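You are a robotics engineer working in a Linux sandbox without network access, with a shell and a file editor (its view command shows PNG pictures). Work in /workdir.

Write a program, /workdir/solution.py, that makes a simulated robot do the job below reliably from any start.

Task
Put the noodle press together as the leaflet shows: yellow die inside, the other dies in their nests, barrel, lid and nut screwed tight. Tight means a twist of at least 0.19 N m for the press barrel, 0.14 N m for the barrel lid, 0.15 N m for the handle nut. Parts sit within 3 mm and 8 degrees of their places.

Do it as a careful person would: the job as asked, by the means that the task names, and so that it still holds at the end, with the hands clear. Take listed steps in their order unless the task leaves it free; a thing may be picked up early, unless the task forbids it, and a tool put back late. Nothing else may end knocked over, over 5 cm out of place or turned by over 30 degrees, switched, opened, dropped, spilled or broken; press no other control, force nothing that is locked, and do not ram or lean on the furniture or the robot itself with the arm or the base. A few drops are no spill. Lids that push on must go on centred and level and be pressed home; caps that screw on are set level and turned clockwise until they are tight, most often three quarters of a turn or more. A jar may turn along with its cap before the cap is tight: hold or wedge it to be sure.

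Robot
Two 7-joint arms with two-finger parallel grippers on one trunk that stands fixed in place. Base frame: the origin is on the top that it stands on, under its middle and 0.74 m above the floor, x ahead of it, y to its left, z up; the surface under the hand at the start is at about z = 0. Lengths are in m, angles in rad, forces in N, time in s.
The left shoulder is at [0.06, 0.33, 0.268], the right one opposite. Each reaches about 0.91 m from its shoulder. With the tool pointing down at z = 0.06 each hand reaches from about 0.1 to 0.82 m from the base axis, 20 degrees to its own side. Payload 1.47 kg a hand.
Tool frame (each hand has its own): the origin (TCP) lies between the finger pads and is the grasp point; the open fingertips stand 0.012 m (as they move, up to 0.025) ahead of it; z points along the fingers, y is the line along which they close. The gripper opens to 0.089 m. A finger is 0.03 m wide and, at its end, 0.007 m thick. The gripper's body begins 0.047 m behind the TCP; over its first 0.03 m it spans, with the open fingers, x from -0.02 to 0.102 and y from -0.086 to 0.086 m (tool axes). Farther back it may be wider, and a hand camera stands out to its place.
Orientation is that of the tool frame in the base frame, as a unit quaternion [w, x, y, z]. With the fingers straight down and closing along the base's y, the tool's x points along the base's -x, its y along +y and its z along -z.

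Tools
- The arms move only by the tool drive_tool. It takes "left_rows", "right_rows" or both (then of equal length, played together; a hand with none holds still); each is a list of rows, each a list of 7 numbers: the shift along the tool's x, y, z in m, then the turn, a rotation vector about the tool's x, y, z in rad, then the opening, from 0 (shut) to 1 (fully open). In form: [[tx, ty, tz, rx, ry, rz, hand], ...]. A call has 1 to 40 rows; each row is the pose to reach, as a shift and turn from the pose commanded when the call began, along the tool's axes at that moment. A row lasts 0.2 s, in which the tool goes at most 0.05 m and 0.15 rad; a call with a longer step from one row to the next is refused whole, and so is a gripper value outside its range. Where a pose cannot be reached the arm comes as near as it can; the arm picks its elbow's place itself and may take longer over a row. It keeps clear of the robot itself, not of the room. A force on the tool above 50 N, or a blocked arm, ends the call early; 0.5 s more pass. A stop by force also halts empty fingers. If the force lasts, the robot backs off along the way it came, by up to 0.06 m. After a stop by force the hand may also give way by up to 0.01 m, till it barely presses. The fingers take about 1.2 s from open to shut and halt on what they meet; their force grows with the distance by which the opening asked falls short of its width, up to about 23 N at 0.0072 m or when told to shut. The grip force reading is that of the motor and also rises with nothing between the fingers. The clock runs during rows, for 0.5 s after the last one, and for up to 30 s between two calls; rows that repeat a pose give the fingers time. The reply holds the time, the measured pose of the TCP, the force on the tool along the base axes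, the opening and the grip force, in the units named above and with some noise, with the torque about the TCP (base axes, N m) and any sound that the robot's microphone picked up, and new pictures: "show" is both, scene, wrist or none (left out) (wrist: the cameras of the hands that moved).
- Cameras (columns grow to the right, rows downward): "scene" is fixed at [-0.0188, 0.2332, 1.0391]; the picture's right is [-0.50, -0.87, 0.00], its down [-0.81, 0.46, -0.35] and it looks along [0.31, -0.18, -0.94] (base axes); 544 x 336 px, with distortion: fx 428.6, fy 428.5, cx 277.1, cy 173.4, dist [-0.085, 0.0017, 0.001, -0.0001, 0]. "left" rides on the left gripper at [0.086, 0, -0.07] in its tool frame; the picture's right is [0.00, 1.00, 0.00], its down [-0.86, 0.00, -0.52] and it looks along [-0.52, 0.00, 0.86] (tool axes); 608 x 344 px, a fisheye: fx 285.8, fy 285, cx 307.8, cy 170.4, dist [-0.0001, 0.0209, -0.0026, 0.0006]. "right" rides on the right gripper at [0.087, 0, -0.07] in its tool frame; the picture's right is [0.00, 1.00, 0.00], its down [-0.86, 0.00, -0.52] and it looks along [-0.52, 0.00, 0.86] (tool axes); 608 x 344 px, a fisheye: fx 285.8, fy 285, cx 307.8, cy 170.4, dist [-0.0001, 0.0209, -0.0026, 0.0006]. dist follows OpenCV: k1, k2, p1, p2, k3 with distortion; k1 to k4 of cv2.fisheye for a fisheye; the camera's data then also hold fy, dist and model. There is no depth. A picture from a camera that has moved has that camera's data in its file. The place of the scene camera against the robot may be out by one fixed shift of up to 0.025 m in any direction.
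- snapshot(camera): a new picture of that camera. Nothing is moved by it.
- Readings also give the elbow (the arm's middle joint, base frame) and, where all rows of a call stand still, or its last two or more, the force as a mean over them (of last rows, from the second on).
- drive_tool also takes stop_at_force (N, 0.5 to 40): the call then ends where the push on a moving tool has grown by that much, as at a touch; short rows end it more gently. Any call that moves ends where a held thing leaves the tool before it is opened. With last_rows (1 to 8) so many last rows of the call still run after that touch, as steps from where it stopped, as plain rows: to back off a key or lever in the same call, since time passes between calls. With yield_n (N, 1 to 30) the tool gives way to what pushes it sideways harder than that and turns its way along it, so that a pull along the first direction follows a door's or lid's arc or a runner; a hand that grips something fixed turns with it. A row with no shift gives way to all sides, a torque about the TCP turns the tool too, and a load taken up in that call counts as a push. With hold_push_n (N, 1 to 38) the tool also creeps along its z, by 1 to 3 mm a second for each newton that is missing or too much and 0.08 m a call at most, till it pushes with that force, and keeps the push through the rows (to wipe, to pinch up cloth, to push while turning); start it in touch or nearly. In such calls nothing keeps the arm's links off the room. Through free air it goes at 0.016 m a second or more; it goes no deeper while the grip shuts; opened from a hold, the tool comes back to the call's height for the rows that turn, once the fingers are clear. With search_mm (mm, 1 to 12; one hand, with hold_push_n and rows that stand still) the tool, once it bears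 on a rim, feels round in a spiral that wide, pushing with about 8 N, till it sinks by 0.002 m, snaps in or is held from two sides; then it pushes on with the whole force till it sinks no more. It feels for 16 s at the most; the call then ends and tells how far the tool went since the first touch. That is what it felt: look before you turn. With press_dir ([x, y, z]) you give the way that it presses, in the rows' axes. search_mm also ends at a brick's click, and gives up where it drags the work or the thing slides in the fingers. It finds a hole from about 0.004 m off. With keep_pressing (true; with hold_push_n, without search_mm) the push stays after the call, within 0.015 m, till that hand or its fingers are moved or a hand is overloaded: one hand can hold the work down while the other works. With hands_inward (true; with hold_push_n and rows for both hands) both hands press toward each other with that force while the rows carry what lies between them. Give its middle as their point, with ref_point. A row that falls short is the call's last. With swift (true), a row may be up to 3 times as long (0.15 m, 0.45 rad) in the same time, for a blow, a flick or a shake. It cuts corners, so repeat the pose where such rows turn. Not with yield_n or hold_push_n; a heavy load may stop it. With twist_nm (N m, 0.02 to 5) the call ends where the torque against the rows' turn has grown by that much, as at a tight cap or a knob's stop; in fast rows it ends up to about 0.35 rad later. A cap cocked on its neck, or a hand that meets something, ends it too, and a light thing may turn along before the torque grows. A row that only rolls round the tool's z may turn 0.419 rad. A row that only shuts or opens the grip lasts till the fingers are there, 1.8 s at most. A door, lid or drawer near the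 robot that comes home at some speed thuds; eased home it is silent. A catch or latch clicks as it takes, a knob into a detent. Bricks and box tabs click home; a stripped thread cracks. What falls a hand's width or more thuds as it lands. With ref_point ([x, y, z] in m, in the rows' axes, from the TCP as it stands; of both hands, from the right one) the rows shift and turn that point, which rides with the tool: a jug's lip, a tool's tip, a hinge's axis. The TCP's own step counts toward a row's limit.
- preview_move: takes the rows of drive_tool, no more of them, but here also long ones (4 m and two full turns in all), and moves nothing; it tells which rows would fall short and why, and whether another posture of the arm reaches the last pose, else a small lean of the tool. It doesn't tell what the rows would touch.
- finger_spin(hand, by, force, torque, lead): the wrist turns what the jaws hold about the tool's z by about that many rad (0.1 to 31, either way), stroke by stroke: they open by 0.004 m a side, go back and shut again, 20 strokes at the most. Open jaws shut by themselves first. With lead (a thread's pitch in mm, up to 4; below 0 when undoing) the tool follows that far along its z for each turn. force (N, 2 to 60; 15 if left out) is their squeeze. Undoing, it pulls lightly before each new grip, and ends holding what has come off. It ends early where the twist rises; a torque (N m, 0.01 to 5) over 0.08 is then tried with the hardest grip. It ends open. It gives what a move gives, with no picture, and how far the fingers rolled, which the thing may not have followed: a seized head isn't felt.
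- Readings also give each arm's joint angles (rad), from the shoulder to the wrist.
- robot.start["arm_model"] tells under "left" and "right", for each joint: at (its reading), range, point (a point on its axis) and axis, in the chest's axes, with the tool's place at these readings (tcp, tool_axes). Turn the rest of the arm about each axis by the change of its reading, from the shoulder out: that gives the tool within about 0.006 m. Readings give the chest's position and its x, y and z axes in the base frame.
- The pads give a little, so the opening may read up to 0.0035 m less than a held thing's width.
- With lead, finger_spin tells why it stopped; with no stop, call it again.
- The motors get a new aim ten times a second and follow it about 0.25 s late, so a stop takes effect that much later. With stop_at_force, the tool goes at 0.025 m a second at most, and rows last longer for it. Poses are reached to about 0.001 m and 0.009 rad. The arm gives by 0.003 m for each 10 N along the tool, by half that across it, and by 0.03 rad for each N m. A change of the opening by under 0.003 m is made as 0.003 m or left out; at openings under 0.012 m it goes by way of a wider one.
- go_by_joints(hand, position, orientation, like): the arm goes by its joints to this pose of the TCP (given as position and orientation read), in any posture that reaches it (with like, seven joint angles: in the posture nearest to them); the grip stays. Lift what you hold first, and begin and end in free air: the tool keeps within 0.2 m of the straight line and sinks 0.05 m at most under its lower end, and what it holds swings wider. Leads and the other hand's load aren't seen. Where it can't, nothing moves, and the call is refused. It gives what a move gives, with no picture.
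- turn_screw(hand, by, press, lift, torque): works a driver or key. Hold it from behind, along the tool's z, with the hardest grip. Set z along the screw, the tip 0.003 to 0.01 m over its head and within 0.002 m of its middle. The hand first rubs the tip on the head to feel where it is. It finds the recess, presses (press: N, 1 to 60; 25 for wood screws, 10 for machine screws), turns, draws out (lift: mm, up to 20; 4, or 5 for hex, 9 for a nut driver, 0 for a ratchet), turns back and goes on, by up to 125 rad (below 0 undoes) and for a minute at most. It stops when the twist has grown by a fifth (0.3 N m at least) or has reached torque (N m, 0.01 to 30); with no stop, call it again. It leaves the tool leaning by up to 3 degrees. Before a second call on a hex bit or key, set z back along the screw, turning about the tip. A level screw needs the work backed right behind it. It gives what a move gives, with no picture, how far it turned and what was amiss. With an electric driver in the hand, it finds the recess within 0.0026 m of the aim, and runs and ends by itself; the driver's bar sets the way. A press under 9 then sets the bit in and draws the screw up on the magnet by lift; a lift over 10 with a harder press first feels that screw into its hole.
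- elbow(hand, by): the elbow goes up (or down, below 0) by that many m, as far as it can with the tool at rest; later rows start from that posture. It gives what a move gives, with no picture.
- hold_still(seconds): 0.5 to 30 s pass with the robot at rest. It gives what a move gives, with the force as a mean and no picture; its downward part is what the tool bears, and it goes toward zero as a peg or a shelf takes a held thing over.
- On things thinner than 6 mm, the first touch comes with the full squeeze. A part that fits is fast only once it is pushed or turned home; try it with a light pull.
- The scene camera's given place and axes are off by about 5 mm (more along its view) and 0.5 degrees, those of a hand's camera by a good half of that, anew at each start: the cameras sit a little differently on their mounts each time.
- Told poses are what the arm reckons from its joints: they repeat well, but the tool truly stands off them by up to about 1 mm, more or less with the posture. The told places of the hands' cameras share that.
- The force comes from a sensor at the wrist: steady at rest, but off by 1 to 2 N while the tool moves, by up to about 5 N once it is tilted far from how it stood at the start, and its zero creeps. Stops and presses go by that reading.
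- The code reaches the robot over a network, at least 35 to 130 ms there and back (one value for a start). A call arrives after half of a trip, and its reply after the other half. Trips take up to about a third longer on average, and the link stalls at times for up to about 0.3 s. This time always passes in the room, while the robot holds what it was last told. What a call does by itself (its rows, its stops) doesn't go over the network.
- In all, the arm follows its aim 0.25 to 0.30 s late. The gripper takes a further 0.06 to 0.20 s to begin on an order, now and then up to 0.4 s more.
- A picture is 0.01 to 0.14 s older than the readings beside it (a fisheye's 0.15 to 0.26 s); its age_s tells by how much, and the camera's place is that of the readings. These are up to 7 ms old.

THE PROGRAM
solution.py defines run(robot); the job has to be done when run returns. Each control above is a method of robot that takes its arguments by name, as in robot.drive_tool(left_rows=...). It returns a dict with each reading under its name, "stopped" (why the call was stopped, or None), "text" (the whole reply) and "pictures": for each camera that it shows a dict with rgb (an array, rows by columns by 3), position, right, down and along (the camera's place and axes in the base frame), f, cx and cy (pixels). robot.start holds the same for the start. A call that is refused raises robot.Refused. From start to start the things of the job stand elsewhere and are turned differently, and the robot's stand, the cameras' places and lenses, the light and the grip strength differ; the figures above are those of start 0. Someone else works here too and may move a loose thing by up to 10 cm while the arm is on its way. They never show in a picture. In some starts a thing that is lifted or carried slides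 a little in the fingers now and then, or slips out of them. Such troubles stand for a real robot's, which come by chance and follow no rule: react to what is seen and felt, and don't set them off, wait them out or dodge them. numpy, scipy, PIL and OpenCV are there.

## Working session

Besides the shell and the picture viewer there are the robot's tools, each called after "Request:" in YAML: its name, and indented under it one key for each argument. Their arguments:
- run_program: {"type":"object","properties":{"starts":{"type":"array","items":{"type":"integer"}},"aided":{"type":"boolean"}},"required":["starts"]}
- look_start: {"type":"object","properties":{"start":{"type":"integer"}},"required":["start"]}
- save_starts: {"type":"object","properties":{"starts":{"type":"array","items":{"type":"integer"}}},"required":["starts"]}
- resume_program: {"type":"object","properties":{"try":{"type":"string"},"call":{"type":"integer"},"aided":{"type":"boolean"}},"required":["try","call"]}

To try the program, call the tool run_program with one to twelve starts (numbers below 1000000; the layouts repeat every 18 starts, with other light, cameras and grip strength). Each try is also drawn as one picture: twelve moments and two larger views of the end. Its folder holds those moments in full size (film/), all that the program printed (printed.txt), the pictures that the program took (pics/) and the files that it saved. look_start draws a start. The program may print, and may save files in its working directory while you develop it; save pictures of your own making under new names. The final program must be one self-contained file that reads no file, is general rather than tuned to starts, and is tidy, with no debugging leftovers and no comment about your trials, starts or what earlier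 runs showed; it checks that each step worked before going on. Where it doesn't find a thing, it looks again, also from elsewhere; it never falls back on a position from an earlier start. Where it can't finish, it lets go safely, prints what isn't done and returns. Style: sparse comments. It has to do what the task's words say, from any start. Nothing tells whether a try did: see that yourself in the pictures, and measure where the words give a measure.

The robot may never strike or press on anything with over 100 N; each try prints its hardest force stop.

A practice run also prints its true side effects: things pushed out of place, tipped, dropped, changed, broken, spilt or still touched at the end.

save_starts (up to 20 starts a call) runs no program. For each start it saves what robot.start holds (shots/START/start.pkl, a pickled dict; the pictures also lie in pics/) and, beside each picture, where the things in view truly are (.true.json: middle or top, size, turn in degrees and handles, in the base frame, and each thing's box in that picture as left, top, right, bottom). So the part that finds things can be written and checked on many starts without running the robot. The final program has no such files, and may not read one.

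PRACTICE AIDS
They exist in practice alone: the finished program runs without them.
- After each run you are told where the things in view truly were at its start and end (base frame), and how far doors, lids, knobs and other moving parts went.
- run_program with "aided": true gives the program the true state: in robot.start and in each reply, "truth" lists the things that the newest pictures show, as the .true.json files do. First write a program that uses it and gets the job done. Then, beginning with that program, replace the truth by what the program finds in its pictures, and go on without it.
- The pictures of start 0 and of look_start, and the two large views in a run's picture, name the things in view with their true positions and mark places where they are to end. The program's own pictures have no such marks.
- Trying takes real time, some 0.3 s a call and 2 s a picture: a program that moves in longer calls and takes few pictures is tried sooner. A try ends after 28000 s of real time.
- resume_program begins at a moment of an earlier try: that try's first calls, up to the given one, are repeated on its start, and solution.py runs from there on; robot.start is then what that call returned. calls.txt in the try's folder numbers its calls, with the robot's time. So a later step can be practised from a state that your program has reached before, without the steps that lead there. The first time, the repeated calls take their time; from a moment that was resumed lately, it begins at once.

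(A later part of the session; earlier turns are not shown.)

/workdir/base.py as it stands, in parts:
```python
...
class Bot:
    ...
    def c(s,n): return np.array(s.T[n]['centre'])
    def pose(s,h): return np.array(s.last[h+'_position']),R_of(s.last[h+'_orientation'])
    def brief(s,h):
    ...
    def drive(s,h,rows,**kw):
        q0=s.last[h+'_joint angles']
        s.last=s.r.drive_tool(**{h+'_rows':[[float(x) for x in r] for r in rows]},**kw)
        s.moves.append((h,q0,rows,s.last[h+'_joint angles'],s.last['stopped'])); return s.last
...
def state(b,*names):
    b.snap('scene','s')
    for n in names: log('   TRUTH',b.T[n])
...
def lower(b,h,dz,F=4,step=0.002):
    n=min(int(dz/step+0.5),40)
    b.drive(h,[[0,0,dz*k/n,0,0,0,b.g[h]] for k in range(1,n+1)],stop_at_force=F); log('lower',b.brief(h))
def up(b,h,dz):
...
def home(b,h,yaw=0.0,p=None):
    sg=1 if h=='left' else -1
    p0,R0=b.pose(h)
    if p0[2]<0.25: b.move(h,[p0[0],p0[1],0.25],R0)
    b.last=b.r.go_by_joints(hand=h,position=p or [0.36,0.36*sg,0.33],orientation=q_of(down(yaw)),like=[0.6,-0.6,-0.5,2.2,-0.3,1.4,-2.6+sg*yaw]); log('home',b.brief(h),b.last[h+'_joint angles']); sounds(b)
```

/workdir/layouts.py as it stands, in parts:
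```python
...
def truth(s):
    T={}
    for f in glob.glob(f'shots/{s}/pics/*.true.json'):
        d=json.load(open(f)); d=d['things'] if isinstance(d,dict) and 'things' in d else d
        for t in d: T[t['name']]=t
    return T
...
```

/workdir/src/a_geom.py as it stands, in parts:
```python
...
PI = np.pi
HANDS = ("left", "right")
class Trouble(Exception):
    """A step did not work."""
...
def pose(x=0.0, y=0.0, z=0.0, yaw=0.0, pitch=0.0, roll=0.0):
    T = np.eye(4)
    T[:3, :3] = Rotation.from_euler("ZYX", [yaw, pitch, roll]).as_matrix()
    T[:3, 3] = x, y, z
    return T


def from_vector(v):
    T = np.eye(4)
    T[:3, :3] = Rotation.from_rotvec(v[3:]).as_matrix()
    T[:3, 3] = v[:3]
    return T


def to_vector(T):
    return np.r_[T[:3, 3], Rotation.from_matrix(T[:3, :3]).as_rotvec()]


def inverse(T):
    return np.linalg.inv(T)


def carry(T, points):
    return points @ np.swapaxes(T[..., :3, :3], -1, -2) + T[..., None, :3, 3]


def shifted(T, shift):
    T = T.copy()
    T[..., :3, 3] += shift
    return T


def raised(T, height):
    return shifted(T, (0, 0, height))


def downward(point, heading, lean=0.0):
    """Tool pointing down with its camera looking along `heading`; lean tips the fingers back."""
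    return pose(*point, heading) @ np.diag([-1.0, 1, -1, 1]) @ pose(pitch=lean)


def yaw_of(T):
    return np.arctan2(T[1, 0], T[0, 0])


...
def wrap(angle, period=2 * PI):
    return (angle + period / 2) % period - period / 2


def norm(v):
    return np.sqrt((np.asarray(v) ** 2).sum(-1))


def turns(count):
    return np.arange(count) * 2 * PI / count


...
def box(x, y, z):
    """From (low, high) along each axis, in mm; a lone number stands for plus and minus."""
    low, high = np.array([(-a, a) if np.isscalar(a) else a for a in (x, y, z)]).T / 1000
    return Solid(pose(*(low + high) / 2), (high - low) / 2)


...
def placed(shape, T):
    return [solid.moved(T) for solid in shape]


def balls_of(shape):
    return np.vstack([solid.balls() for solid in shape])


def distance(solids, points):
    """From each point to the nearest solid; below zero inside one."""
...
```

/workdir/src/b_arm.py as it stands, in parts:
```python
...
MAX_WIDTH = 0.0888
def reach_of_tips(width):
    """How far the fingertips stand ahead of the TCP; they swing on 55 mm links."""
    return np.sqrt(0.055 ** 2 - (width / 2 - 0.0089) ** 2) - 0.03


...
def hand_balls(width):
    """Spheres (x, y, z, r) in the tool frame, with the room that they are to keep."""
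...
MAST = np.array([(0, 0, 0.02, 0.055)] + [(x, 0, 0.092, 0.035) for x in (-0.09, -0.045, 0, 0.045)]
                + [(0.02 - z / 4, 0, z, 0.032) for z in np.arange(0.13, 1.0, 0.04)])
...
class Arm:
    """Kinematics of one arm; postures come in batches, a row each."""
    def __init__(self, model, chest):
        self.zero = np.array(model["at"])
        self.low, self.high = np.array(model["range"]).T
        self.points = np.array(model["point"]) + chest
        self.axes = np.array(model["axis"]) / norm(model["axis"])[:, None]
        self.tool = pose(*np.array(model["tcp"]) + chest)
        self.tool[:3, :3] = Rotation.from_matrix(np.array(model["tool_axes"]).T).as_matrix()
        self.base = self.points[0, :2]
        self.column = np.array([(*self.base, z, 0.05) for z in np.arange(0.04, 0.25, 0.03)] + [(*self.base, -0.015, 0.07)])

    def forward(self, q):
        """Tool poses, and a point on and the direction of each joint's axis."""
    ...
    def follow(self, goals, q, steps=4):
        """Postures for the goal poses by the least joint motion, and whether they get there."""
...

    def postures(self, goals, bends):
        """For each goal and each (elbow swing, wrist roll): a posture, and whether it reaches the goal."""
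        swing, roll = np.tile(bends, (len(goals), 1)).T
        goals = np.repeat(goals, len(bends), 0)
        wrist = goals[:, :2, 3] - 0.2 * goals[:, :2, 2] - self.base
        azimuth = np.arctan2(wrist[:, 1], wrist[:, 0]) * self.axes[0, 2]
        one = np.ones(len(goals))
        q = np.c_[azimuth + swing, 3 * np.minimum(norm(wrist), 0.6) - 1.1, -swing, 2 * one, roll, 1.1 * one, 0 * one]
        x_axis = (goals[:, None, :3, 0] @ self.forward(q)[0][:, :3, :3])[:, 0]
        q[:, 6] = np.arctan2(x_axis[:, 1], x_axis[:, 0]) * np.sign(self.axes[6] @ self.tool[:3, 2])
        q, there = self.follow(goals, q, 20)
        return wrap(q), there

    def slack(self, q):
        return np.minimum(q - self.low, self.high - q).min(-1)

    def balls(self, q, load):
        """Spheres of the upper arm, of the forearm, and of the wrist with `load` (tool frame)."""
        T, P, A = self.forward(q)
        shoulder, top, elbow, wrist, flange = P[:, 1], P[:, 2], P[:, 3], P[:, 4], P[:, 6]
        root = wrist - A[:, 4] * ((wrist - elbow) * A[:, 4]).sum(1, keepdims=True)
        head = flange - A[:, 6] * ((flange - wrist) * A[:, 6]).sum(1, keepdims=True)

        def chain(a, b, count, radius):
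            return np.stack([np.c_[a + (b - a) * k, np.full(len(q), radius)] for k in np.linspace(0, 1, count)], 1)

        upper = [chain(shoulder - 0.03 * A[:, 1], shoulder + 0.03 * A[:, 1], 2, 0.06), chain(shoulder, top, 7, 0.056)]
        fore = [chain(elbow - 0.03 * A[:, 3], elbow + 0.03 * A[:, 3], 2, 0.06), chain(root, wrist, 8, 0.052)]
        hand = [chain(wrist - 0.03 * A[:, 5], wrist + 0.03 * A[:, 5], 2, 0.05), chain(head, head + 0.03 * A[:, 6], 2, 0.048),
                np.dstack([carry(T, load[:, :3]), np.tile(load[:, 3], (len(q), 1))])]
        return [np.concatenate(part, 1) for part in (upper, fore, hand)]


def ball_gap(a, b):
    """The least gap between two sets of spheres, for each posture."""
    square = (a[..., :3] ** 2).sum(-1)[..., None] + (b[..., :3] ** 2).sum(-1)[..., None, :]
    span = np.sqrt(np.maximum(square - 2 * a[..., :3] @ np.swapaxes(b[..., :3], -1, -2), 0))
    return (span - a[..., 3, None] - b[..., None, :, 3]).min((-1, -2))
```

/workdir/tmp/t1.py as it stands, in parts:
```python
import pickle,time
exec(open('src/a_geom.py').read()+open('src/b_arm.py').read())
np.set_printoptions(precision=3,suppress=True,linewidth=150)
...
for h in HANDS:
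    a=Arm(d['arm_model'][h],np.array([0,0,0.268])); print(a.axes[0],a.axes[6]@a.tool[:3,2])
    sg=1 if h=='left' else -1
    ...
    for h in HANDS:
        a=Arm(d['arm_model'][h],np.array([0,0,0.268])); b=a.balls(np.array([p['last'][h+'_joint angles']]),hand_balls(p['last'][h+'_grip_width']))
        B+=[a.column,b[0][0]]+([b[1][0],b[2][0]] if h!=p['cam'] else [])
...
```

View /workdir/tmp/a.png

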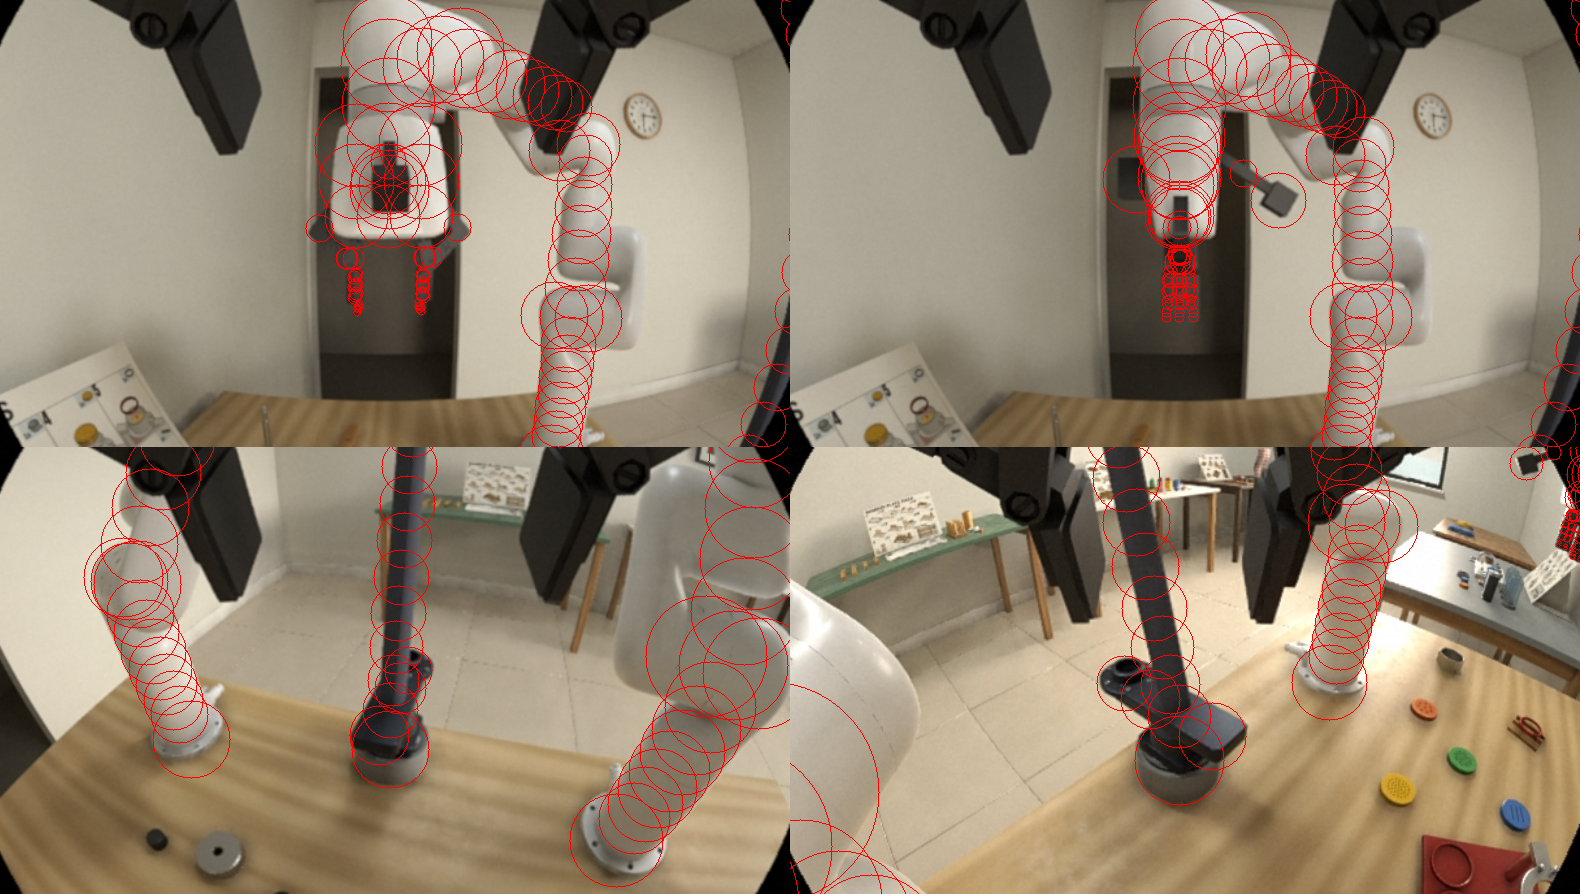

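```bash
cd /workdir && python - <<'E'
s=open('src/b_arm.py').read()
s=s.replace('''        upper = [chain(shoulder - 0.03 * A[:, 1], shoulder + 0.03 * A[:, 1], 2, 0.06), chain(shoulder, top, 7, 0.056)]
        fore = [chain(elbow - 0.03 * A[:, 3], elbow + 0.03 * A[:, 3], 2, 0.06), chain(root, wrist, 8, 0.052)]
        hand = [chain(wrist - 0.03 * A[:, 5], wrist + 0.03 * A[:, 5], 2, 0.05), chain(head, head + 0.03 * A[:, 6], 2, 0.048),
                np.dstack([carry(T, load[:, :3]), np.tile(load[:, 3], (len(q), 1))])]
''','''        def across(centre, axis, half, radius):
            return chain(centre - half * axis, centre + half * axis, 3, radius)

        upper = [across(shoulder + k * A[:, 2], A[:, 1], 0.065, 0.052) for k in (0, 0.06, 0.12)]
        upper += [chain(shoulder + 0.18 * A[:, 2], top, 3, 0.056)]
        fore = [across(elbow, A[:, 3], 0.05, 0.052), across(root, A[:, 3], 0.04, 0.052), chain(root, wrist, 8, 0.054)]
        hand = [across(wrist, A[:, 5], 0.035, 0.05), chain(head, head + 0.03 * A[:, 6], 2, 0.048),
                np.dstack([carry(T, load[:, :3]), np.tile(load[:, 3], (len(q), 1))])]
''')
s=s.replace('''        q = np.c_[azimuth + swing, 3 * np.minimum(norm(wrist), 0.6) - 1.1, -swing, 2 * one, roll, 1.1 * one, 0 * one]
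''','''        span = np.clip(norm(wrist), 0.2, 0.65)
        q = np.c_[azimuth + swing, 2.5 * span - 0.9, -swing, 3.3 - 3 * span, roll, 0.8 * np.sign(np.cos(roll)), 0 * roll]
''').replace("        one = np.ones(len(goals))\n","")
s=s.replace('''        q, there = self.follow(goals, q, 20)
        return wrap(q), there
''','''        for _ in range(5):
            q[:, 1::2] = np.clip(q[:, 1::2], self.low[1::2] + 0.2, self.high[1::2] - 0.2)
            q, there = self.follow(goals, q)
        q[:, ::2] = wrap(q[:, ::2])
        return q, there
''')
open('src/b_arm.py','w').write(s)
E
cat > src/d_rig.py <<'E'


# ---------------------------------------------------------------- moving

class Slipped(Trouble):
    """What the hand held has left it."""


BENDS = [(0, 0), (0.7, 0), (-0.7, 0), (0.5, 1.5), (-0.5, -1.5), (0.5, 2.6), (-0.5, -2.6), (0.5, -2.6), (-0.5, 2.6)]
TRAVEL_ROOM = 0.018


class Spot:
    """A pose for one hand, with the posture at `back` from it, from where a straight move leads there."""

    def __init__(self, hand, goal, back, posture, cost, index):
        self.hand, self.goal, self.back, self.posture, self.cost, self.index = hand, goal, back, posture, cost, index


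class Rig:
    """The robot, what is known of the things round it, and collision-free moves among them."""

    def __init__(self, robot):
        self.robot, self.state = robot, robot.start
        chest = np.array(self.state["chest position"])
        self.arms = {hand: Arm(self.state["arm_model"][hand], chest) for hand in HANDS}
        self.aim = {hand: self.tool(hand) for hand in HANDS}
        self.opening = {hand: self.width(hand) for hand in HANDS}
        self.held = {hand: None for hand in HANDS}
        self.things, self.walls = {}, []
        self.random = np.random.default_rng(0)

    def tool(self, hand):
        T = pose(*self.state[hand + "_position"])
        T[:3, :3] = Rotation.from_quat(np.roll(self.state[hand + "_orientation"], -1)).as_matrix()
        return T

    def joints(self, hand):
        return np.array(self.state[hand + "_joint angles"])

    def width(self, hand):
        return min(self.state[hand + "_grip_width"], MAX_WIDTH)

    def solids(self, ignore=()):
        return [s for name, T in self.things.items() if name not in ignore for s in placed(SHAPES[name], T)]

    def load(self, hand):
        return load_of(self.width(hand), *self.held[hand] or ())

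    def body(self, hand, q=None, load=None):
        q = self.joints(hand)[None] if q is None else q
        return np.concatenate(self.arms[hand].balls(q, self.load(hand) if load is None else load), 1)[0]

    def clearance(self, hand, q, load, solids, others):
        """The least room between this arm and the table, the solids, the other spheres and itself."""
        upper, fore, end = self.arms[hand].balls(q, load)
        balls = np.concatenate([upper, fore, end], 1)
        gap = (np.minimum(distance(solids + self.walls, balls[..., :3]), balls[..., 2] + 0.002) - balls[..., 3]).min(1)
        others = np.vstack([others, MAST, self.arms[other(hand)].column])
        own = [ball_gap(end, upper), ball_gap(end[:, 5:], fore) + 0.005,
               ball_gap(balls[:, upper.shape[1]:], self.arms[hand].column)]
        return np.min([gap, ball_gap(balls, others) - 0.005, np.min(own, 0) + 0.008], 0)

    def spots(self, hand, goals, back, load, ignore=(), costs=0.0, others=None, spin=False):
        """The goals that this hand can reach along -back with nothing in the way, the best first."""
        arm, goals = self.arms[hand], np.array(goals)
        backs = np.broadcast_to(back, (len(goals), 3))
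        others = np.empty((0, 4)) if others is None else others
        solids = self.solids(ignore)
        q, there = arm.postures(goals, BENDS)
        index = np.repeat(np.arange(len(goals)), len(BENDS))
        room = slack = np.full(len(q), np.inf)
        for share in np.linspace(0, 1, 4):
            keep = there & (room > 0) & (np.minimum(slack, arm.slack(q)) > 0.1)
            q, index, room, slack = q[keep], index[keep], room[keep], slack[keep]
            if not len(q):
                return []
            q, there = arm.follow(shifted(goals[index], share * backs[index]), q, 6)
            slack = np.minimum(slack, arm.slack(q))
            for roll in turns(8 if spin and share == 0 else 1):
                rolled = q + np.r_[np.zeros(6), roll]
                room = np.minimum(room, self.clearance(hand, rolled, load, solids, others))
        cost = (np.broadcast_to(costs, len(goals))[index] + 3 * np.exp(-room / 0.004) + 2 * np.exp(-slack / 0.2)
                + 0.15 * (q[:, 2] ** 2 + q[:, 4] ** 2) + 0.5 * np.maximum(1.2 - q[:, 3], 0))
        return [Spot(hand, goals[index[k]], backs[index[k]], q[k], cost[k], index[k])
                for k in np.argsort(cost) if there[k] and room[k] > 0 and slack[k] > 0.1]

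    def route(self, hand, goal):
        """Postures from here to the goal posture, with free straight joint moves between them."""
        arm, load, others = self.arms[hand], self.load(hand), self.body(other(hand))
        solids = self.solids()
        ends = np.array([self.joints(hand), goal])
        tools = arm.forward(ends)[0]
        end_room = self.clearance(hand, ends, load, solids, others)

        def free(q):
            away = norm(arm.forward(q)[0][:, None, :3, 3] - tools[:, :3, 3])
            needed = np.minimum((end_room + 0.3 * away).min(1), TRAVEL_ROOM) - 0.002
            return self.clearance(hand, q, load, solids, others) > needed

        nodes, q = [ends], ends
        for height in np.arange(0.05, 0.36, 0.05):
            q, there = arm.follow(raised(tools, height), q, 8)
            nodes.append(q[there & (arm.slack(q) > 0.06)])
        nodes = np.vstack(nodes)
        for count in (0, 40, 150):
            if count:
                points = self.random.uniform((0.1, -0.35, 0.2), (0.5, 0.35, 0.5), (count, 3)) + (0, arm.base[1], 0)
                q, there = arm.postures(np.array([downward(p, 0) for p in points]), BENDS[:3])
                q[:, 6] = self.random.uniform(-2.9, 2.9, len(q))
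                nodes = np.vstack([nodes, q[there & (arm.slack(q) > 0.06)]])
            nodes = np.vstack([ends, nodes[2:][free(nodes[2:])] if len(nodes) > 2 else nodes[2:]])
            length = norm((nodes[:, None] - nodes) * (1, 1, 0.7, 0.7, 0.5, 0.5, 0.2)) + 0.1
            checked = set()
            for _ in range(120):
                before = dijkstra(length, indices=0, return_predecessors=True)[1]
                if before[1] < 0:
                    break
                path = [1]
                while path[0]:
                    path.insert(0, before[path[0]])
                for a, b in set(zip(path, path[1:])) - checked:
                    steps = int(np.abs((nodes[a] - nodes[b]) * (1, 1, 1, 1, 0.6, 0.6, 0.3)).max() / 0.03) + 2
                    if not free(np.linspace(nodes[a], nodes[b], steps)).all():
                        length[a, b] = length[b, a] = np.inf
                        break
                    checked.add((a, b))
                else:
                    return nodes[path]
        raise Trouble(f"no free way for the {hand} arm")

    def call(self, method, **arguments):
        try:
            self.state = getattr(self.robot, method)(**arguments)
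        except self.robot.Refused as refusal:
            raise Trouble(f"{method} refused: {refusal}") from None
        for hand in HANDS:
            if self.held[hand] and self.width(hand) < self.opening[hand] + 0.002:
                name, self.held[hand] = self.held[hand][0], None
                self.aim[hand] = self.tool(hand)
                raise Slipped(f"the {name} slipped out")
        return self.state["stopped"]

    def travel(self, hand, goal):
        """Go to a posture through free air, in legs short enough to stay on the planned way."""
        arm = self.arms[hand]
        path = self.route(hand, goal)
        for a, b in zip(path, path[1:]):
            legs = int(np.ceil(np.abs((a - b) * (1, 1, 1, 1, 0.7, 0.7, 0.2)).max() / 0.7 - 0.01))
            for q in np.linspace(a, b, legs + 1)[1:]:
                T = arm.forward(q[None])[0][0]
                quaternion = np.roll(Rotation.from_matrix(T[:3, :3]).as_quat(), 1)
                stopped = self.call("go_by_joints", hand=hand, position=T[:3, 3].tolist(),
                                    orientation=quaternion.tolist(), like=q.tolist())
                self.aim[hand] = self.tool(hand) if stopped else T
                if stopped or np.abs(self.joints(hand) - q).max() > 0.25:
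                    raise Trouble(f"the {hand} arm left its way ({stopped})")

    def drive(self, hand, steps, **options):
        """Play (shift, turn) steps, given from the commanded pose."""
        rows = [[*map(float, step), self.opening[hand] / MAX_WIDTH] for step in steps]
        self.aim[hand] = self.aim[hand] @ from_vector(steps[-1])
        stopped = self.call("drive_tool", **{hand + "_rows": rows}, **options)
        if stopped or set(options) - {"stop_at_force", "twist_nm"}:
            self.aim[hand] = self.tool(hand)
        return stopped

    def line(self, hand, goal, step=0.03, touch=None):
        """Go straight to the goal; with `touch` (N), tell whether a touch ended the move."""
        move = to_vector(inverse(self.aim[hand]) @ goal)
        count = min(int(max(norm(move[:3]) / step, norm(move[3:]) / 0.12)) + 1, 40)
        options = {"stop_at_force": touch} if touch else {}
        stopped = self.drive(hand, np.linspace(0, 1, count + 1)[1:, None] * move, **options)
        miss = to_vector(inverse(self.tool(hand)) @ goal)
        if not (stopped and touch) and (stopped or norm(miss[:3]) > 0.004 or norm(miss[3:]) > 0.04):
            raise Trouble(f"the {hand} hand fell short ({stopped})")
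        return bool(stopped)

    def jaws(self, hand, width):
        self.opening[hand] = float(np.clip(width, 0, MAX_WIDTH))
        self.drive(hand, np.zeros((1, 6)))
        return self.width(hand)

    def go(self, spot):
        self.travel(spot.hand, spot.posture)
        self.line(spot.hand, shifted(spot.goal, spot.back))

    def park(self, hand):
        side = np.sign(self.arms[hand].base[1])
        goal = downward((0.16, 0.64 * side, 0.38), side * 2.2)
        if norm(self.tool(hand)[:3, 3] - goal[:3, 3]) > 0.02:
            self.travel(hand, self.arms[hand].postures(goal[None], BENDS[:1])[0][0])


def other(hand):
    return HANDS[hand == "left"]


def load_of(width, name=None, grip=None):
    """Spheres of a hand and of the thing that it holds at the pose `grip`."""
    return np.vstack([hand_balls(width)] + ([balls_of(placed(SHAPES[name], grip))] if name else []))
E
cat > tmp/env.py <<'E'
import pickle,time,json,glob,sys
sys.path.insert(0,'/workdir')
import os
for f in sorted(glob.glob('/workdir/src/[a-y]_*.py')): exec(compile(open(f).read(),f,'exec'))
np.set_printoptions(precision=3,suppress=True,linewidth=150)
NAMES={'press stand':'stand','thin noodle die':'yellow die','flat noodle die':'green die','thick noodle die':'orange die','wide noodle die':'blue die','die holder':'holder','barrel gasket':'gasket','press plunger':'plunger','buffer ring':'buffer ring','press handle':'handle','press barrel':'barrel','barrel lid':'lid','handle nut':'nut','leaflet':'leaflet','wooden rest':'rest'}
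def true_pose(t):
    n=NAMES[t['name']]; a=np.radians(t['yaw']); x,y,z=t['centre']
    if n=='barrel' and t['foot_top_z'][1]-t['foot_top_z'][0]<0.07: return pose(x,y,z,a,PI/2)@pose(z=-0.04)
    return pose(x,y,t['foot_top_z'][0],a)
class Fake:
    Refused=RuntimeError
    def __init__(s,k): s.start=pickle.load(open(f'/workdir/shots/{k}/start.pkl','rb'))
E
cat > tmp/t2.py <<'E'
exec(open('tmp/env.py').read())
from layouts import truth
for s in range(18):
    r=Rig(Fake(s)); r.things={NAMES[n]:true_pose(t) for n,t in truth(s).items()}
    out=[]; t0=time.time()
    for n,T in r.things.items():
        if n in('stand','leaflet','rest','gasket'): continue
        w={'holder':0.059,'barrel':0.055,'plunger':0.012,'lid':0.059,'buffer ring':0.028,'handle':0.024,'nut':0.026}.get(n,0.051)
        c=carry(T,np.array([[0,0,0.04 if n=='barrel' else 0]]))[0]; z={'plunger':0.095,'holder':0.014,'barrel':0.012}.get(n,0.004)+reach_of_tips(w)
        hs=turns(24) if n not in('holder','handle','barrel') else turns(2)+(yaw_of(T) if n!='barrel' else np.arctan2(T[1,2],T[0,2]))
        G=[downward((*c[:2],z),h) for h in hs]
        res=[r.spots(h,G,(0,0,0.07),load_of(w+0.016),ignore=[n]) for h in HANDS]
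        best=[x[0].cost if x else 99 for x in res]
        if min(best)>2.5: out.append((n,np.round(c[:2],2).tolist(),np.round(best,1).tolist(),[len({p.index for p in x}) for x in res]))
    print(s,round(time.time()-t0,1),out)
E
python tmp/t2.py
```

```text
0 1.6 [('blue die', [0.23, 0.43], [99, 99], [0, 0]), ('buffer ring', [0.07, 0.07], [99, 99], [0, 0]), ('lid', [0.22, -0.45], [99, 99], [0, 0])]
1 2.3 []
2 2.2 [('plunger', [0.12, -0.43], [99, 99], [0, 0])]
3 1.9 [('plunger', [0.16, -0.3], [99, 99], [0, 0])]
4 2.6 []
5 2.3 [('holder', [0.17, 0.39], [99, 99], [0, 0]), ('buffer ring', [0.25, -0.41], [99, 99], [0, 0])]
6 2.5 [('handle', [0.22, -0.45], [99, 99], [0, 0])]
7 2.4 []
8 2.2 [('holder', [0.23, 0.42], [99, 99], [0, 0])]
9 2.2 []
10 1.9 [('blue die', [0.28, 0.37], [99, 99], [0, 0]), ('holder', [0.12, 0.46], [99, 99], [0, 0])]
11 2.7 []
12 2.3 [('lid', [0.22, -0.46], [99, 99], [0, 0]), ('nut', [0.17, -0.53], [99, 99], [0, 0])]
13 2.8 []
14 2.0 []
15 2.9 []
16 2.7 [('holder', [0.15, 0.46], [99, 99], [0, 0])]
17 2.2 [('buffer ring', [0.18, -0.46], [99, 99], [0, 0]), ('barrel', [0.21, -0.39], [99, 99], [0, 0]), ('nut', [0.14, -0.25], [2.5, 99.0], [1, 0])]
```

```bash
cd /workdir && cat > tmp/t3.py <<'E'
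exec(open('tmp/env.py').read())
r=Rig(Fake(13)); h='left'; a=r.arms[h]; load=load_of(0.067)
rng=np.random.default_rng(0)
for rad in(0.12,0.15,0.18,0.2,0.22,0.25):
  for lean in (0,15,30):
    G=np.array([pose(0.06+rad,0.33,0.03,pitch=np.radians(lean))@downward((0,0,0),hd) for hd in turns(8)])
    n=400; g=G[rng.integers(0,8,n)]; q=rng.uniform(a.low,a.high,(n,7))
    for _ in range(12):
        q[:,::2]=wrap(q[:,::2]); q=np.clip(q,a.low+0.2,a.high-0.2); q,ok=a.follow(g,q)
    q[:,::2]=wrap(q[:,::2]); ok&=a.slack(q)>0.03; q=q[ok]
    if not len(q): print(rad,lean,'none'); continue
    up,fo,en=a.balls(q,load); own=np.array([ball_gap(en,up),ball_gap(en[:,5:],fo),ball_gap(np.concatenate([fo,en],1),a.column),(np.concatenate([up,fo],1)[...,2]-0.055).min(1)])
    k=np.argmax(own[[0,2,3]].min(0)); print(rad,lean,len(q),q[k],own[:,k])
E
python tmp/t3.py
```

```text
0.12 0 75 [ 0.396 -0.204 -0.303  2.954  2.981 -0.387 -2.109] [-0.031  0.005  0.011  0.037]
0.12 15 190 [-1.827 -0.863  1.53   2.881 -2.149 -0.948  2.63 ] [0.019 0.005 0.019 0.096]
0.12 30 296 [-2.664 -0.425  2.589  2.548 -2.894 -0.773  2.823] [0.08  0.005 0.04  0.049]
0.15 0 116 [ 0.607 -0.113 -0.536  2.852  2.991 -0.391  2.569] [-0.007  0.005  0.041  0.034]
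0.15 15 284 [ 1.261  1.035 -1.557  2.794 -2.05  -1.107  1.798] [ 0.047 -0.001  0.056  0.121]
0.15 30 313 [-1.165  1.424  1.439  2.597  2.055 -1.475 -1.792] [ 0.086 -0.019  0.068  0.18 ]
0.18 0 76 [-1.441  0.623  1.78   2.897  2.074 -0.709  2.9  ] [0.016 0.005 0.045 0.067]
0.18 15 285 [ 1.13   0.708 -1.385  2.629 -2.291 -0.878  2.121] [0.079 0.005 0.086 0.076]
0.18 30 311 [-2.028 -1.428  1.711  2.48  -2.06  -1.503  1.853] [ 0.107 -0.02   0.096  0.178]
0.2 0 183 [-1.362  0.663  1.686  2.832  2.037 -0.754  0.536] [0.037 0.005 0.073 0.071]
0.2 15 268 [ 1.994 -0.954 -1.699  2.592  2.118 -1.074 -1.965] [0.1   0.001 0.106 0.109]
0.2 30 289 [ 2.071 -1.385 -1.734  2.394  2.085 -1.486 -1.92 ] [ 0.124 -0.019  0.115  0.176]
0.22 0 273 [-1.857 -0.547  1.564  2.734 -2.151 -0.671  2.76 ] [0.059 0.005 0.11  0.059]
0.22 15 277 [ 2.012 -1.087 -1.69   2.53   2.047 -1.192 -1.93 ] [ 0.115 -0.005  0.126  0.129]
0.22 30 302 [-2.114 -1.369  1.752  2.308 -2.099 -1.489  1.972] [ 0.141 -0.019  0.134  0.174]
0.25 0 277 [-1.212  0.794  1.526  2.66   1.965 -0.881 -2.64 ] [0.085 0.005 0.14  0.087]
0.25 15 263 [ 2.049 -1.24  -1.678  2.426  1.974 -1.335 -1.135] [ 0.144 -0.012  0.142  0.154]
0.25 30 282 [ 2.164 -1.416 -1.746  2.185  2.081 -1.552 -2.014] [ 0.167 -0.023  0.163  0.172]
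```

```bash
cd /workdir && python - <<'E'
s=open('src/b_arm.py').read()
a=s.index('    def postures('); b=s.index('    def slack(')
s=s[:a]+'''    def postures(self, goals, tries=1):
        """`tries` postures for each goal, the plainest first, and whether they reach it."""
        goals = np.repeat(goals, tries, 0)
        number = np.arange(len(goals)) % tries
        wrist = goals[:, :2, 3] - 0.2 * goals[:, :2, 2] - self.base
        span = np.clip(norm(wrist), 0.2, 0.65)
        azimuth = np.arctan2(wrist[:, 1], wrist[:, 0]) * self.axes[0, 2]
        swing, zero = (number + 1) // 2 * (-0.6) ** (number % 2) * 0.6 ** (1 - number % 2), 0 * span
        q = np.c_[azimuth + swing, 2.5 * span - 0.9, -swing, 3.3 - 3 * span, zero, zero + 0.8, zero]
        q[number > 4] = self.random.uniform(self.low, self.high, q[number > 4].shape)
        x_axis = (goals[:, None, :3, 0] @ self.forward(q)[0][:, :3, :3])[:, 0]
        q[:, 6] += np.arctan2(x_axis[:, 1], x_axis[:, 0]) * np.sign(self.axes[6] @ self.tool[:3, 2])
        for _ in range(8):
            q[:, 1::2] = np.clip(q[:, 1::2], self.low[1::2] + 0.2, self.high[1::2] - 0.2)
            q, there = self.follow(goals, q)
        q[:, ::2] = wrap(q[:, ::2])
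        return q, there

'''+s[b:]
s=s.replace("swing, zero = (number + 1) // 2 * (-0.6) ** (number % 2) * 0.6 ** (1 - number % 2), 0 * span","swing, zero = 0.6 * ((number + 1) // 2) * (-1) ** number, 0 * span")
s=s.replace("        self.base = self.points[0, :2]\n","        self.base = self.points[0, :2]\n        self.random = np.random.default_rng(0)\n")
open('src/b_arm.py','w').write(s)
s=open('src/d_rig.py').read()
s=s.replace('''BENDS = [(0, 0), (0.7, 0), (-0.7, 0), (0.5, 1.5), (-0.5, -1.5), (0.5, 2.6), (-0.5, -2.6), (0.5, -2.6), (-0.5, 2.6)]
''','')
s=s.replace('''        q, there = arm.postures(goals, BENDS)
        index = np.repeat(np.arange(len(goals)), len(BENDS))
''','''        tries = 5 + min(300 // len(goals), 80)
        q, there = arm.postures(goals, tries)
        index = np.repeat(np.arange(len(goals)), tries)
''')
s=s.replace("for p in points]), BENDS[:3])","for p in points]), 3)").replace("postures(goal[None], BENDS[:1])","postures(goal[None])")
s=s.replace("        self.random = np.random.default_rng(0)\n","").replace("self.random.","arm.random.")
open('src/d_rig.py','w').write(s)
E
python tmp/t2.py
```

```text
0 3.8 [('buffer ring', [0.07, 0.07], [99, 99], [0, 0])]
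1 4.5 []
2 4.3 [('plunger', [0.12, -0.43], [99, 99], [0, 0])]
3 4.3 [('plunger', [0.16, -0.3], [99, 99], [0, 0])]
4 4.9 []
5 4.0 [('holder', [0.17, 0.39], [99, 99], [0, 0])]
6 4.3 []
7 4.7 []
8 3.9 []
9 3.9 []
10 3.7 [('holder', [0.12, 0.46], [99, 99], [0, 0])]
11 4.8 []
12 4.3 []
13 4.9 []
14 3.8 []
15 4.8 []
16 4.5 [('holder', [0.15, 0.46], [99, 99], [0, 0])]
17 3.9 [('nut', [0.14, -0.25], [2.5, 99.0], [1, 0])]
```

```bash
cd /workdir && cat > tmp/t2.py <<'E'
exec(open('tmp/env.py').read())
from layouts import truth
for s,n in [(0,'buffer ring'),(2,'plunger'),(3,'plunger'),(5,'holder'),(10,'holder'),(16,'holder'),(17,'nut')]:
    r=Rig(Fake(s)); r.things={NAMES[n]:true_pose(t) for n,t in truth(s).items()}; T=r.things[n]
    w={'holder':0.059,'barrel':0.055,'plunger':0.012,'lid':0.059,'buffer ring':0.028,'handle':0.024,'nut':0.026}.get(n,0.051)
    c=T[:3,3]; z={'plunger':0.095,'holder':0.014,'barrel':0.012}.get(n,0.004)
    for lean in np.radians([0,-15,15,-30,30]):
        G=[downward((*c[:2],z+0.015*abs(np.sin(lean))),h,lean)@pose(z=-reach_of_tips(w)) for h in turns(16)+yaw_of(T)]
        res=[r.spots(h,G,(0,0,0.07),load_of(w+0.016),ignore=[n]) for h in HANDS]
        print(s,n,round(np.degrees(lean)),[(round(x[0].cost,1),len({p.index for p in x}),x[0].posture.round(1).tolist()) if x else None for x in res])
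E
python tmp/t2.py | sed 's/np.float64//g'
```

```text
0 buffer ring 0 [None, None]
0 buffer ring -15 [((1.7), 3, [0.5, -0.2, 0.6, 2.7, -2.5, -0.6, -1.6]), ((0.5), 5, [1.5, 0.2, 0.0, 2.2, 0.1, 1.0, 0.2])]
0 buffer ring 15 [((4.3), 1, [0.2, 0.8, 1.9, 2.8, 1.9, -1.1, -1.1]), ((3.8), 1, [0.4, 1.6, 1.8, 2.1, -1.4, 2.1, -2.7])]
0 buffer ring -30 [((1.7), 3, [0.7, -0.7, 0.5, 3.0, 1.0, 1.0, 1.0]), ((0.5), 6, [1.5, 0.4, 0.0, 1.9, 0.1, 1.4, 0.1])]
0 buffer ring 30 [((1.7), 4, [0.7, -0.7, 0.5, 3.0, 1.0, 1.0, -2.2]), ((0.7), 6, [0.5, 0.5, 1.0, 2.0, -0.2, 1.3, -2.4])]
2 plunger 0 [None, ((3.6), 2, [-0.5, -0.7, -0.3, 2.7, 2.9, -1.1, -2.5])]
2 plunger -15 [None, ((1.2), 5, [-0.4, -1.2, -0.4, 2.9, -0.3, 1.7, 0.3])]
2 plunger 15 [None, ((1.5), 3, [-0.4, -1.4, -0.6, 2.9, -0.4, 1.7, -2.1])]
2 plunger -30 [None, ((0.5), 10, [-1.0, -0.7, 0.0, 2.7, -0.0, 1.6, -0.1])]
2 plunger 30 [None, ((0.6), 8, [-0.4, -0.9, -0.6, 2.7, -0.2, 1.7, -2.6])]
3 plunger 0 [None, None]
3 plunger -15 [((0.1), 6, [1.2, 0.4, 0.1, 1.6, 0.2, 0.9, 2.1]), ((4.4), 1, [-0.3, -0.5, 0.2, 2.7, -2.9, -1.2, -2.8])]
3 plunger 15 [((0.7), 2, [1.2, 0.9, 0.5, 0.8, -0.2, 1.7, -2.4]), None]
3 plunger -30 [((0.1), 5, [1.0, 0.7, 0.3, 1.2, 0.3, 1.4, 1.3]), ((0.6), 7, [0.4, -0.8, 0.0, 2.8, -0.0, 1.7, -0.1])]
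3 plunger 30 [((0.2), 3, [1.1, 0.3, 0.3, 2.0, 0.4, 0.5, -0.8]), ((0.9), 6, [0.5, -0.9, -0.4, 2.8, -0.1, 1.7, -2.6])]
5 holder 0 [None, None]
5 holder -15 [((3.9), 4, [-1.9, 0.8, 1.9, 2.8, 2.4, -1.2, -2.2]), ((0.2), 1, [1.3, 1.0, 0.1, 0.9, 0.1, 1.2, 1.9])]
5 holder 15 [None, ((0.2), 1, [1.3, 1.0, 0.1, 0.9, 0.1, 1.2, -1.3])]
5 holder -30 [((0.8), 5, [1.1, -1.6, -1.2, 2.8, -0.9, 2.1, 0.7]), ((0.1), 2, [1.1, 1.0, 0.3, 1.1, 0.3, 1.0, 1.7])]
5 holder 30 [((1.9), 6, [0.5, 0.5, -1.4, 2.6, -2.6, -1.1, -0.5]), ((0.1), 2, [1.1, 1.0, 0.3, 1.1, 0.3, 1.0, -1.4])]
10 holder 0 [None, None]
10 holder -15 [((2.1), 4, [-2.7, 1.0, 1.9, 2.7, 2.4, -1.2, -1.8]), None]
10 holder 15 [((3.2), 1, [0.1, 0.7, -2.0, 2.8, -2.4, -1.1, -0.3]), None]
10 holder -30 [((0.5), 7, [-1.1, -0.4, 0.0, 2.8, -0.0, 1.3, -0.0]), None]
10 holder 30 [((0.9), 8, [-1.5, -0.6, 0.6, 2.8, 0.1, 1.3, 2.7]), None]
16 holder 0 [None, None]
16 holder -15 [((1.8), 6, [-2.6, 0.7, 1.8, 2.6, 2.6, -1.0, -2.0]), None]
16 holder 15 [((1.9), 4, [0.8, -0.8, -1.3, 2.7, 2.4, -1.2, 0.7]), None]
16 holder -30 [((0.5), 7, [-1.0, -0.4, 0.0, 2.8, -0.0, 1.3, -0.0]), ((2.0), 1, [1.2, 1.1, 0.4, 1.0, 0.1, 0.8, 2.3])]
16 holder 30 [((0.9), 8, [-1.3, -0.5, 0.6, 2.8, 0.1, 1.3, 2.7]), ((2.0), 1, [1.1, 1.1, 0.5, 1.0, -0.1, 0.8, -0.8])]
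17 nut 0 [None, ((5.4), 2, [1.2, -0.5, -0.3, 2.9, 2.9, -0.7, 2.2])]
17 nut -15 [((0.5), 6, [1.2, 0.6, 0.1, 1.5, 0.2, 1.1, 1.0]), ((2.8), 2, [0.2, -0.3, -0.1, 2.9, -2.9, -0.8, -2.5])]
17 nut 15 [((0.5), 2, [1.4, 0.4, 0.0, 2.0, 0.0, 0.5, -0.1]), ((2.3), 1, [1.6, -0.3, -0.2, 2.9, 2.8, -0.8, -0.4])]
17 nut -30 [((0.5), 8, [1.1, 0.8, 0.3, 1.3, 0.3, 1.4, 0.9]), ((1.3), 7, [1.9, -1.2, -1.1, 2.9, -0.7, 1.7, 0.7])]
17 nut 30 [((0.5), 8, [1.4, 0.3, 0.1, 2.3, 0.1, 0.0, -0.1]), ((1.4), 7, [0.1, -0.7, 0.7, 2.9, 0.3, 1.4, 2.7])]
```

```bash
cd /workdir && cat > src/z_dev.py <<'E'


import pickle, time, traceback
LOG=open('log.txt','w')
def log(*a): print(*a,file=LOG,flush=True)
np.set_printoptions(precision=4,suppress=True,linewidth=200)
NAMES={'press stand':'stand','thin noodle die':'yellow die','flat noodle die':'green die','thick noodle die':'orange die','wide noodle die':'blue die','die holder':'holder','barrel gasket':'gasket','press plunger':'plunger','buffer ring':'buffer ring','press handle':'handle','press barrel':'barrel','barrel lid':'lid','handle nut':'nut','leaflet':'leaflet','wooden rest':'rest'}
def true_pose(t):
    n=NAMES[t['name']]; a=np.radians(t['yaw']); x,y,z=t['centre']
    if n=='barrel' and t['foot_top_z'][1]-t['foot_top_z'][0]<0.07: return pose(x,y,z,a,PI/2)@pose(z=-0.04)
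    return pose(x,y,t['foot_top_z'][0],a)
class Spy:
    def __init__(s,robot):
        s.r=robot; s.Refused=robot.Refused; s.start=robot.start; s.n=0; s.truth={}; s.tag=''; s.f=open('views.pkl','wb'); s.note(s.start)
        pickle.dump({k:v for k,v in s.start.items() if k!='pictures'},s.f)
    def note(s,r):
        for t in r.get('truth') or []:
            if t['name'] in NAMES: s.truth[NAMES[t['name']]]=t
    def __getattr__(s,m):
        def f(**kw):
            s.n+=1; h=kw.get('hand') or ('left' if 'left_rows' in kw else 'right')
            try: r=getattr(s.r,m)(**kw)
            except s.Refused as e: log(f'#{s.n} {m} REFUSED {e}'); raise
            s.note(r)
            if h+'_position' in r:
                o={k:v for k,v in kw.items() if k not in('hand','position','orientation','like','left_rows','right_rows')}
                dq=f" dq={np.abs(np.array(kw['like'])-r[h+'_joint angles']).max():.3f}" if 'like' in kw else ''
                snd=[l for l in r['text'].split('\n') if l.startswith(('sound','fingers rolled','heard'))or 'thud' in l or 'crack' in l or 'felt' in l or 'first touch' in l]
                log(f"#{s.n} {m[:5]} {h[0]} t={r['t']} p={r[h+'_position']} F={r[h+'_ft_force']} w={r[h+'_grip_width']} g={r[h+'_grasp_force']}{dq} {o or ''} {r['stopped'] or ''} {snd or ''}")
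            if r.get('pictures'):
                pickle.dump(dict(n=s.n,tag=s.tag,state={k:v for k,v in r.items() if k not in('text','truth')},truth=dict(s.truth),seen=[NAMES.get(t['name']) for t in r.get('truth') or []]),s.f); s.f.flush()
            return r
        return f
E
cat > gather.py <<'E'
def look(r,h,tag):
    r.robot.tag=tag; r.drive(h,np.zeros((1,6)),show='wrist')
def run(robot):
    spy=Spy(robot); r=Rig(spy)
    r.walls=[box((230,900),1000,(0,275)),box((-100,230),1000,(0,135)),box((660,900),1000,(0,1000))]
    for h in HANDS:
        r.jaws(h,0); r.line(h,raised(r.aim[h],max(0.35-r.aim[h][2,3],0)))
    r.park('right')
    for h in HANDS:
        sg=np.sign(r.arms[h].base[1])
        for x,y,hd,lean in[(0.36,0.66,-90,20),(0.36,0.40,-90,20),(0.36,0.14,-90,20),(0.32,0.16,-10,0),(0.36,0.16,90,20),(0.36,0.46,90,20),(0.38,0.2,180,10)]:
            try:
                sp=r.spots(h,[downward((x,y*sg,0.33),np.radians(hd)*sg,np.radians(lean))],(0,0,0),r.load(h),others=r.body(other(h)))
                if not sp: log('NO SPOT',h,x,y,hd); continue
                r.travel(h,sp[0].posture); look(r,h,'survey')
            except Trouble as e: log('TROUBLE',e)
        r.park(h)
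    r.things={n:true_pose(t) for n,t in spy.truth.items()}; log('known',len(r.things))
    L=r.things['leaflet']; r.walls=[box((max(L[0,3]+0.13,0.77 if abs(wrap(yaw_of(L)+PI/2))>0.3 else 0)*1000,1500),1000,(0,1000))]
    S=r.things['stand']
    for h in HANDS:
        for k,z in enumerate((0.17,0.24,0.17,0.24)):
            G=[downward(S[:3,3]+(0.02*np.cos(a),0.02*np.sin(a),z),a) for a in k*PI/2+np.array([0,0.3,-0.3,0.6,-0.6])]
            sp=r.spots(h,G,(0,0,0),r.load(h),others=r.body(other(h)),costs=np.arange(5)*0.3)
            try:
                if sp: r.travel(h,sp[0].posture); look(r,h,'calib')
                else: log('NO SPOT calib',h,k)
            except Trouble as e: log('TROUBLE',e)
        r.park(h)
    todo=[]
    for n,T in r.things.items():
        if n in('stand','leaflet','rest'): continue
        w={'holder':0.059,'barrel':0.055,'plunger':0.012,'lid':0.059,'buffer ring':0.028,'handle':0.024,'nut':0.026,'gasket':0.004}.get(n,0.051)
        c=carry(T,np.array([[0,0,0.04 if n=='barrel' else 0]]))[0]; z={'plunger':0.095,'holder':0.014,'barrel':0.012,'gasket':0.016}.get(n,0.004)
        hs=turns(16) if n not in('handle','barrel','gasket') else turns(2)+(yaw_of(T)+(n=='gasket')*PI/2 if n!='barrel' else np.arctan2(T[1,2],T[0,2]))
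        for lean in([0],[-0.5,0.5]):
            G=[downward((*c[:2],z+0.015*abs(np.sin(l))),a,l)@pose(z=-reach_of_tips(w)) for a in hs for l in lean]
            sp=sorted([s for h in HANDS for s in r.spots(h,G,(0,0,0.07),load_of(w+0.016),ignore=[n,'rest'] if n=='gasket' else [n])],key=lambda s:s.cost)
            if sp and sp[0].cost<2.5: break
        if sp: todo.append((sp[0].hand,n,w,sp[0]))
        else: log('NO SPOT',n)
    for h,n,w,s in sorted(todo,key=lambda t:t[0]):
        try:
            t0=time.process_time(); r.park(other(h)); r.jaws(h,w+0.016); r.go(s); look(r,h,n); log(n,h,round(s.cost,2),s.posture,round(time.process_time()-t0,1))
            pv=robot.preview_move(**{h+'_rows':[[*(s.goal[:3,:3].T@-s.back).tolist(),0,0,0,r.opening[h]/MAX_WIDTH]]})['text']
            if 'every row' not in pv: log('PREVIEW',n,pv[:300])
        except Trouble as e: log('TROUBLE',n,e)
    for h in HANDS: r.park(h)
E
cat src/a_geom.py src/b_arm.py src/d_rig.py src/z_dev.py gather.py > solution.py
```

```text
(no output)
```

Request:
run_program:
  starts: [3]
  aided: true

```text
start 3: the program crashed; ended at 18 s after 11 calls; force stops 0; side effects: none; picture: runs/017_start3/film.png
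truly, at the start (base frame, m): press stand middle [0.352, 0.105, 0.04], turned -162.0 degrees; thin noodle die middle [0.328, 0.278, 0.005], turned -120.0 degrees; flat noodle die middle [0.162, 0.052, 0.005], turned -161.0 degrees; thick noodle die middle [0.178, 0.294, 0.005], turned 81.0 degrees; wide noodle die middle [0.482, 0.31, 0.005], turned -83.0 degrees; die holder middle [0.445, 0.458, 0.015], turned -175.0 degrees; barrel gasket middle [0.269, 0.398, 0.017], turned -63.0 degrees; press plunger middle [0.158, -0.295, 0.066], turned -62.0 degrees; buffer ring middle [0.389, -0.364, 0.006], turned 45.0 degrees; press handle middle [0.53, -0.384, 0.008], turned -153.0 degrees; press barrel middle [0.259, -0.186, 0.028], turned 68.0 degrees; barrel lid middle [0.156, -0.202, 0.009], turned -68.0 degrees; handle nut middle [0.381, -0.249, 0.009], turned 154.0 degrees; leaflet middle [0.596, 0.019, 0.133], turned -91.0 degrees; wooden rest middle [0.269, 0.398, 0.007], turned -63.0 degrees
truly, at the end (base frame, m): press stand middle [0.352, 0.105, 0.04], turned -162.0 degrees; thin noodle die middle [0.328, 0.278, 0.005], turned -120.0 degrees; flat noodle die middle [0.162, 0.052, 0.005], turned -161.0 degrees; thick noodle die middle [0.178, 0.294, 0.005], turned 81.0 degrees; wide noodle die middle [0.482, 0.31, 0.005], turned -83.0 degrees; die holder middle [0.445, 0.458, 0.015], turned -175.0 degrees; barrel gasket middle [0.269, 0.398, 0.017], turned -63.0 degrees; press plunger middle [0.158, -0.295, 0.066], turned -62.0 degrees; buffer ring middle [0.389, -0.364, 0.006], turned 45.0 degrees; press handle middle [0.53, -0.384, 0.008], turned -153.0 degrees; press barrel middle [0.259, -0.186, 0.028], turned 68.0 degrees; barrel lid middle [0.156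, -0.202, 0.009], turned -68.0 degrees; handle nut middle [0.381, -0.249, 0.009], turned 154.0 degrees; leaflet middle [0.596, 0.019, 0.133], turned -91.0 degrees; wooden rest middle [0.269, 0.398, 0.007], turned -63.0 degrees
Traceback (most recent call last):
  File "solution.py", line 529, in run
    r.park(h)
    ~~~~~~^^^
  File "solution.py", line 470, in park
    self.travel(hand, self.arms[hand].postures(goal[None])[0][0])
    ~~~~~~~~~~~^^^^^^^^^^^^^^^^^^^^^^^^^^^^^^^^^^^^^^^^^^^^^^^^^^
  File "solution.py", line 425, in travel
    path = self.route(hand, goal)
  File "solution.py", line 408, in route
    raise Trouble(f"no free way for the {hand} arm")
<run_path>.Trouble: no free way for the left arm
```

```bash
cd /workdir; R=$(ls -d runs/* | tail -1); grep -v '^#' $R/log.txt; grep -c . $R/log.txt; grep -o 'dq=[0-9.]*' $R/log.txt | sort | uniq -c | tail -5; grep REFUSED $R/log.txt; head -20 $R/log.txt
```

```text
TROUBLE no free way for the left arm
TROUBLE no free way for the left arm
TROUBLE no free way for the left arm
TROUBLE no free way for the left arm
TROUBLE no free way for the left arm
TROUBLE no free way for the left arm
17
      1 dq=0.015
      1 dq=0.017
      1 dq=0.041
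      1 dq=0.056
      1 dq=0.064
#1 drive l t=2.0 p=[0.394, 0.2419, 0.3229] F=[0.0, 0.1, 0.1] w=0.0 g=21.9   
#2 drive l t=2.8 p=[0.3935, 0.2414, 0.3499] F=[0.0, -0.2, -0.1] w=0.0 g=21.7   
#3 drive r t=4.7 p=[0.4362, -0.1534, 0.2819] F=[-0.1, -0.1, -0.2] w=0.0 g=21.5   
#4 drive r t=5.9 p=[0.4361, -0.1531, 0.3499] F=[-0.1, -0.1, -0.2] w=0.0 g=21.4   
#5 go_by r t=7.6 p=[0.4509, -0.329, 0.3638] F=[0.1, -0.1, -0.4] w=0.0 g=21.6 dq=0.015   
#6 go_by r t=9.1 p=[0.3937, -0.482, 0.3754] F=[0.3, -0.2, -0.6] w=0.0 g=22.3 dq=0.009   
#7 go_by r t=10.6 p=[0.2881, -0.5883, 0.3818] F=[0.3, -0.1, -0.8] w=0.0 g=22.2 dq=0.017   
#8 go_by r t=12.1 p=[0.1594, -0.64, 0.3805] F=[0.9, -0.4, -0.1] w=0.0 g=21.2 dq=0.064   
TROUBLE no free way for the left arm
TROUBLE no free way for the left arm
TROUBLE no free way for the left arm
#9 go_by l t=16.1 p=[0.3436, 0.2029, 0.3592] F=[0.0, -0.1, -0.1] w=0.0 g=21.7 dq=0.041   
#10 go_by l t=17.4 p=[0.3203, 0.1594, 0.3298] F=[-0.3, -0.3, 0.0] w=0.0 g=22.2 dq=0.056   
#11 drive l t=18.2 p=[0.3205, 0.1597, 0.3303] F=[-0.3, -0.3, 0.1] w=0.0 g=22.0 {'show': 'wrist'}  
TROUBLE no free way for the left arm
TROUBLE no free way for the left arm
TROUBLE no free way for the left arm
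```

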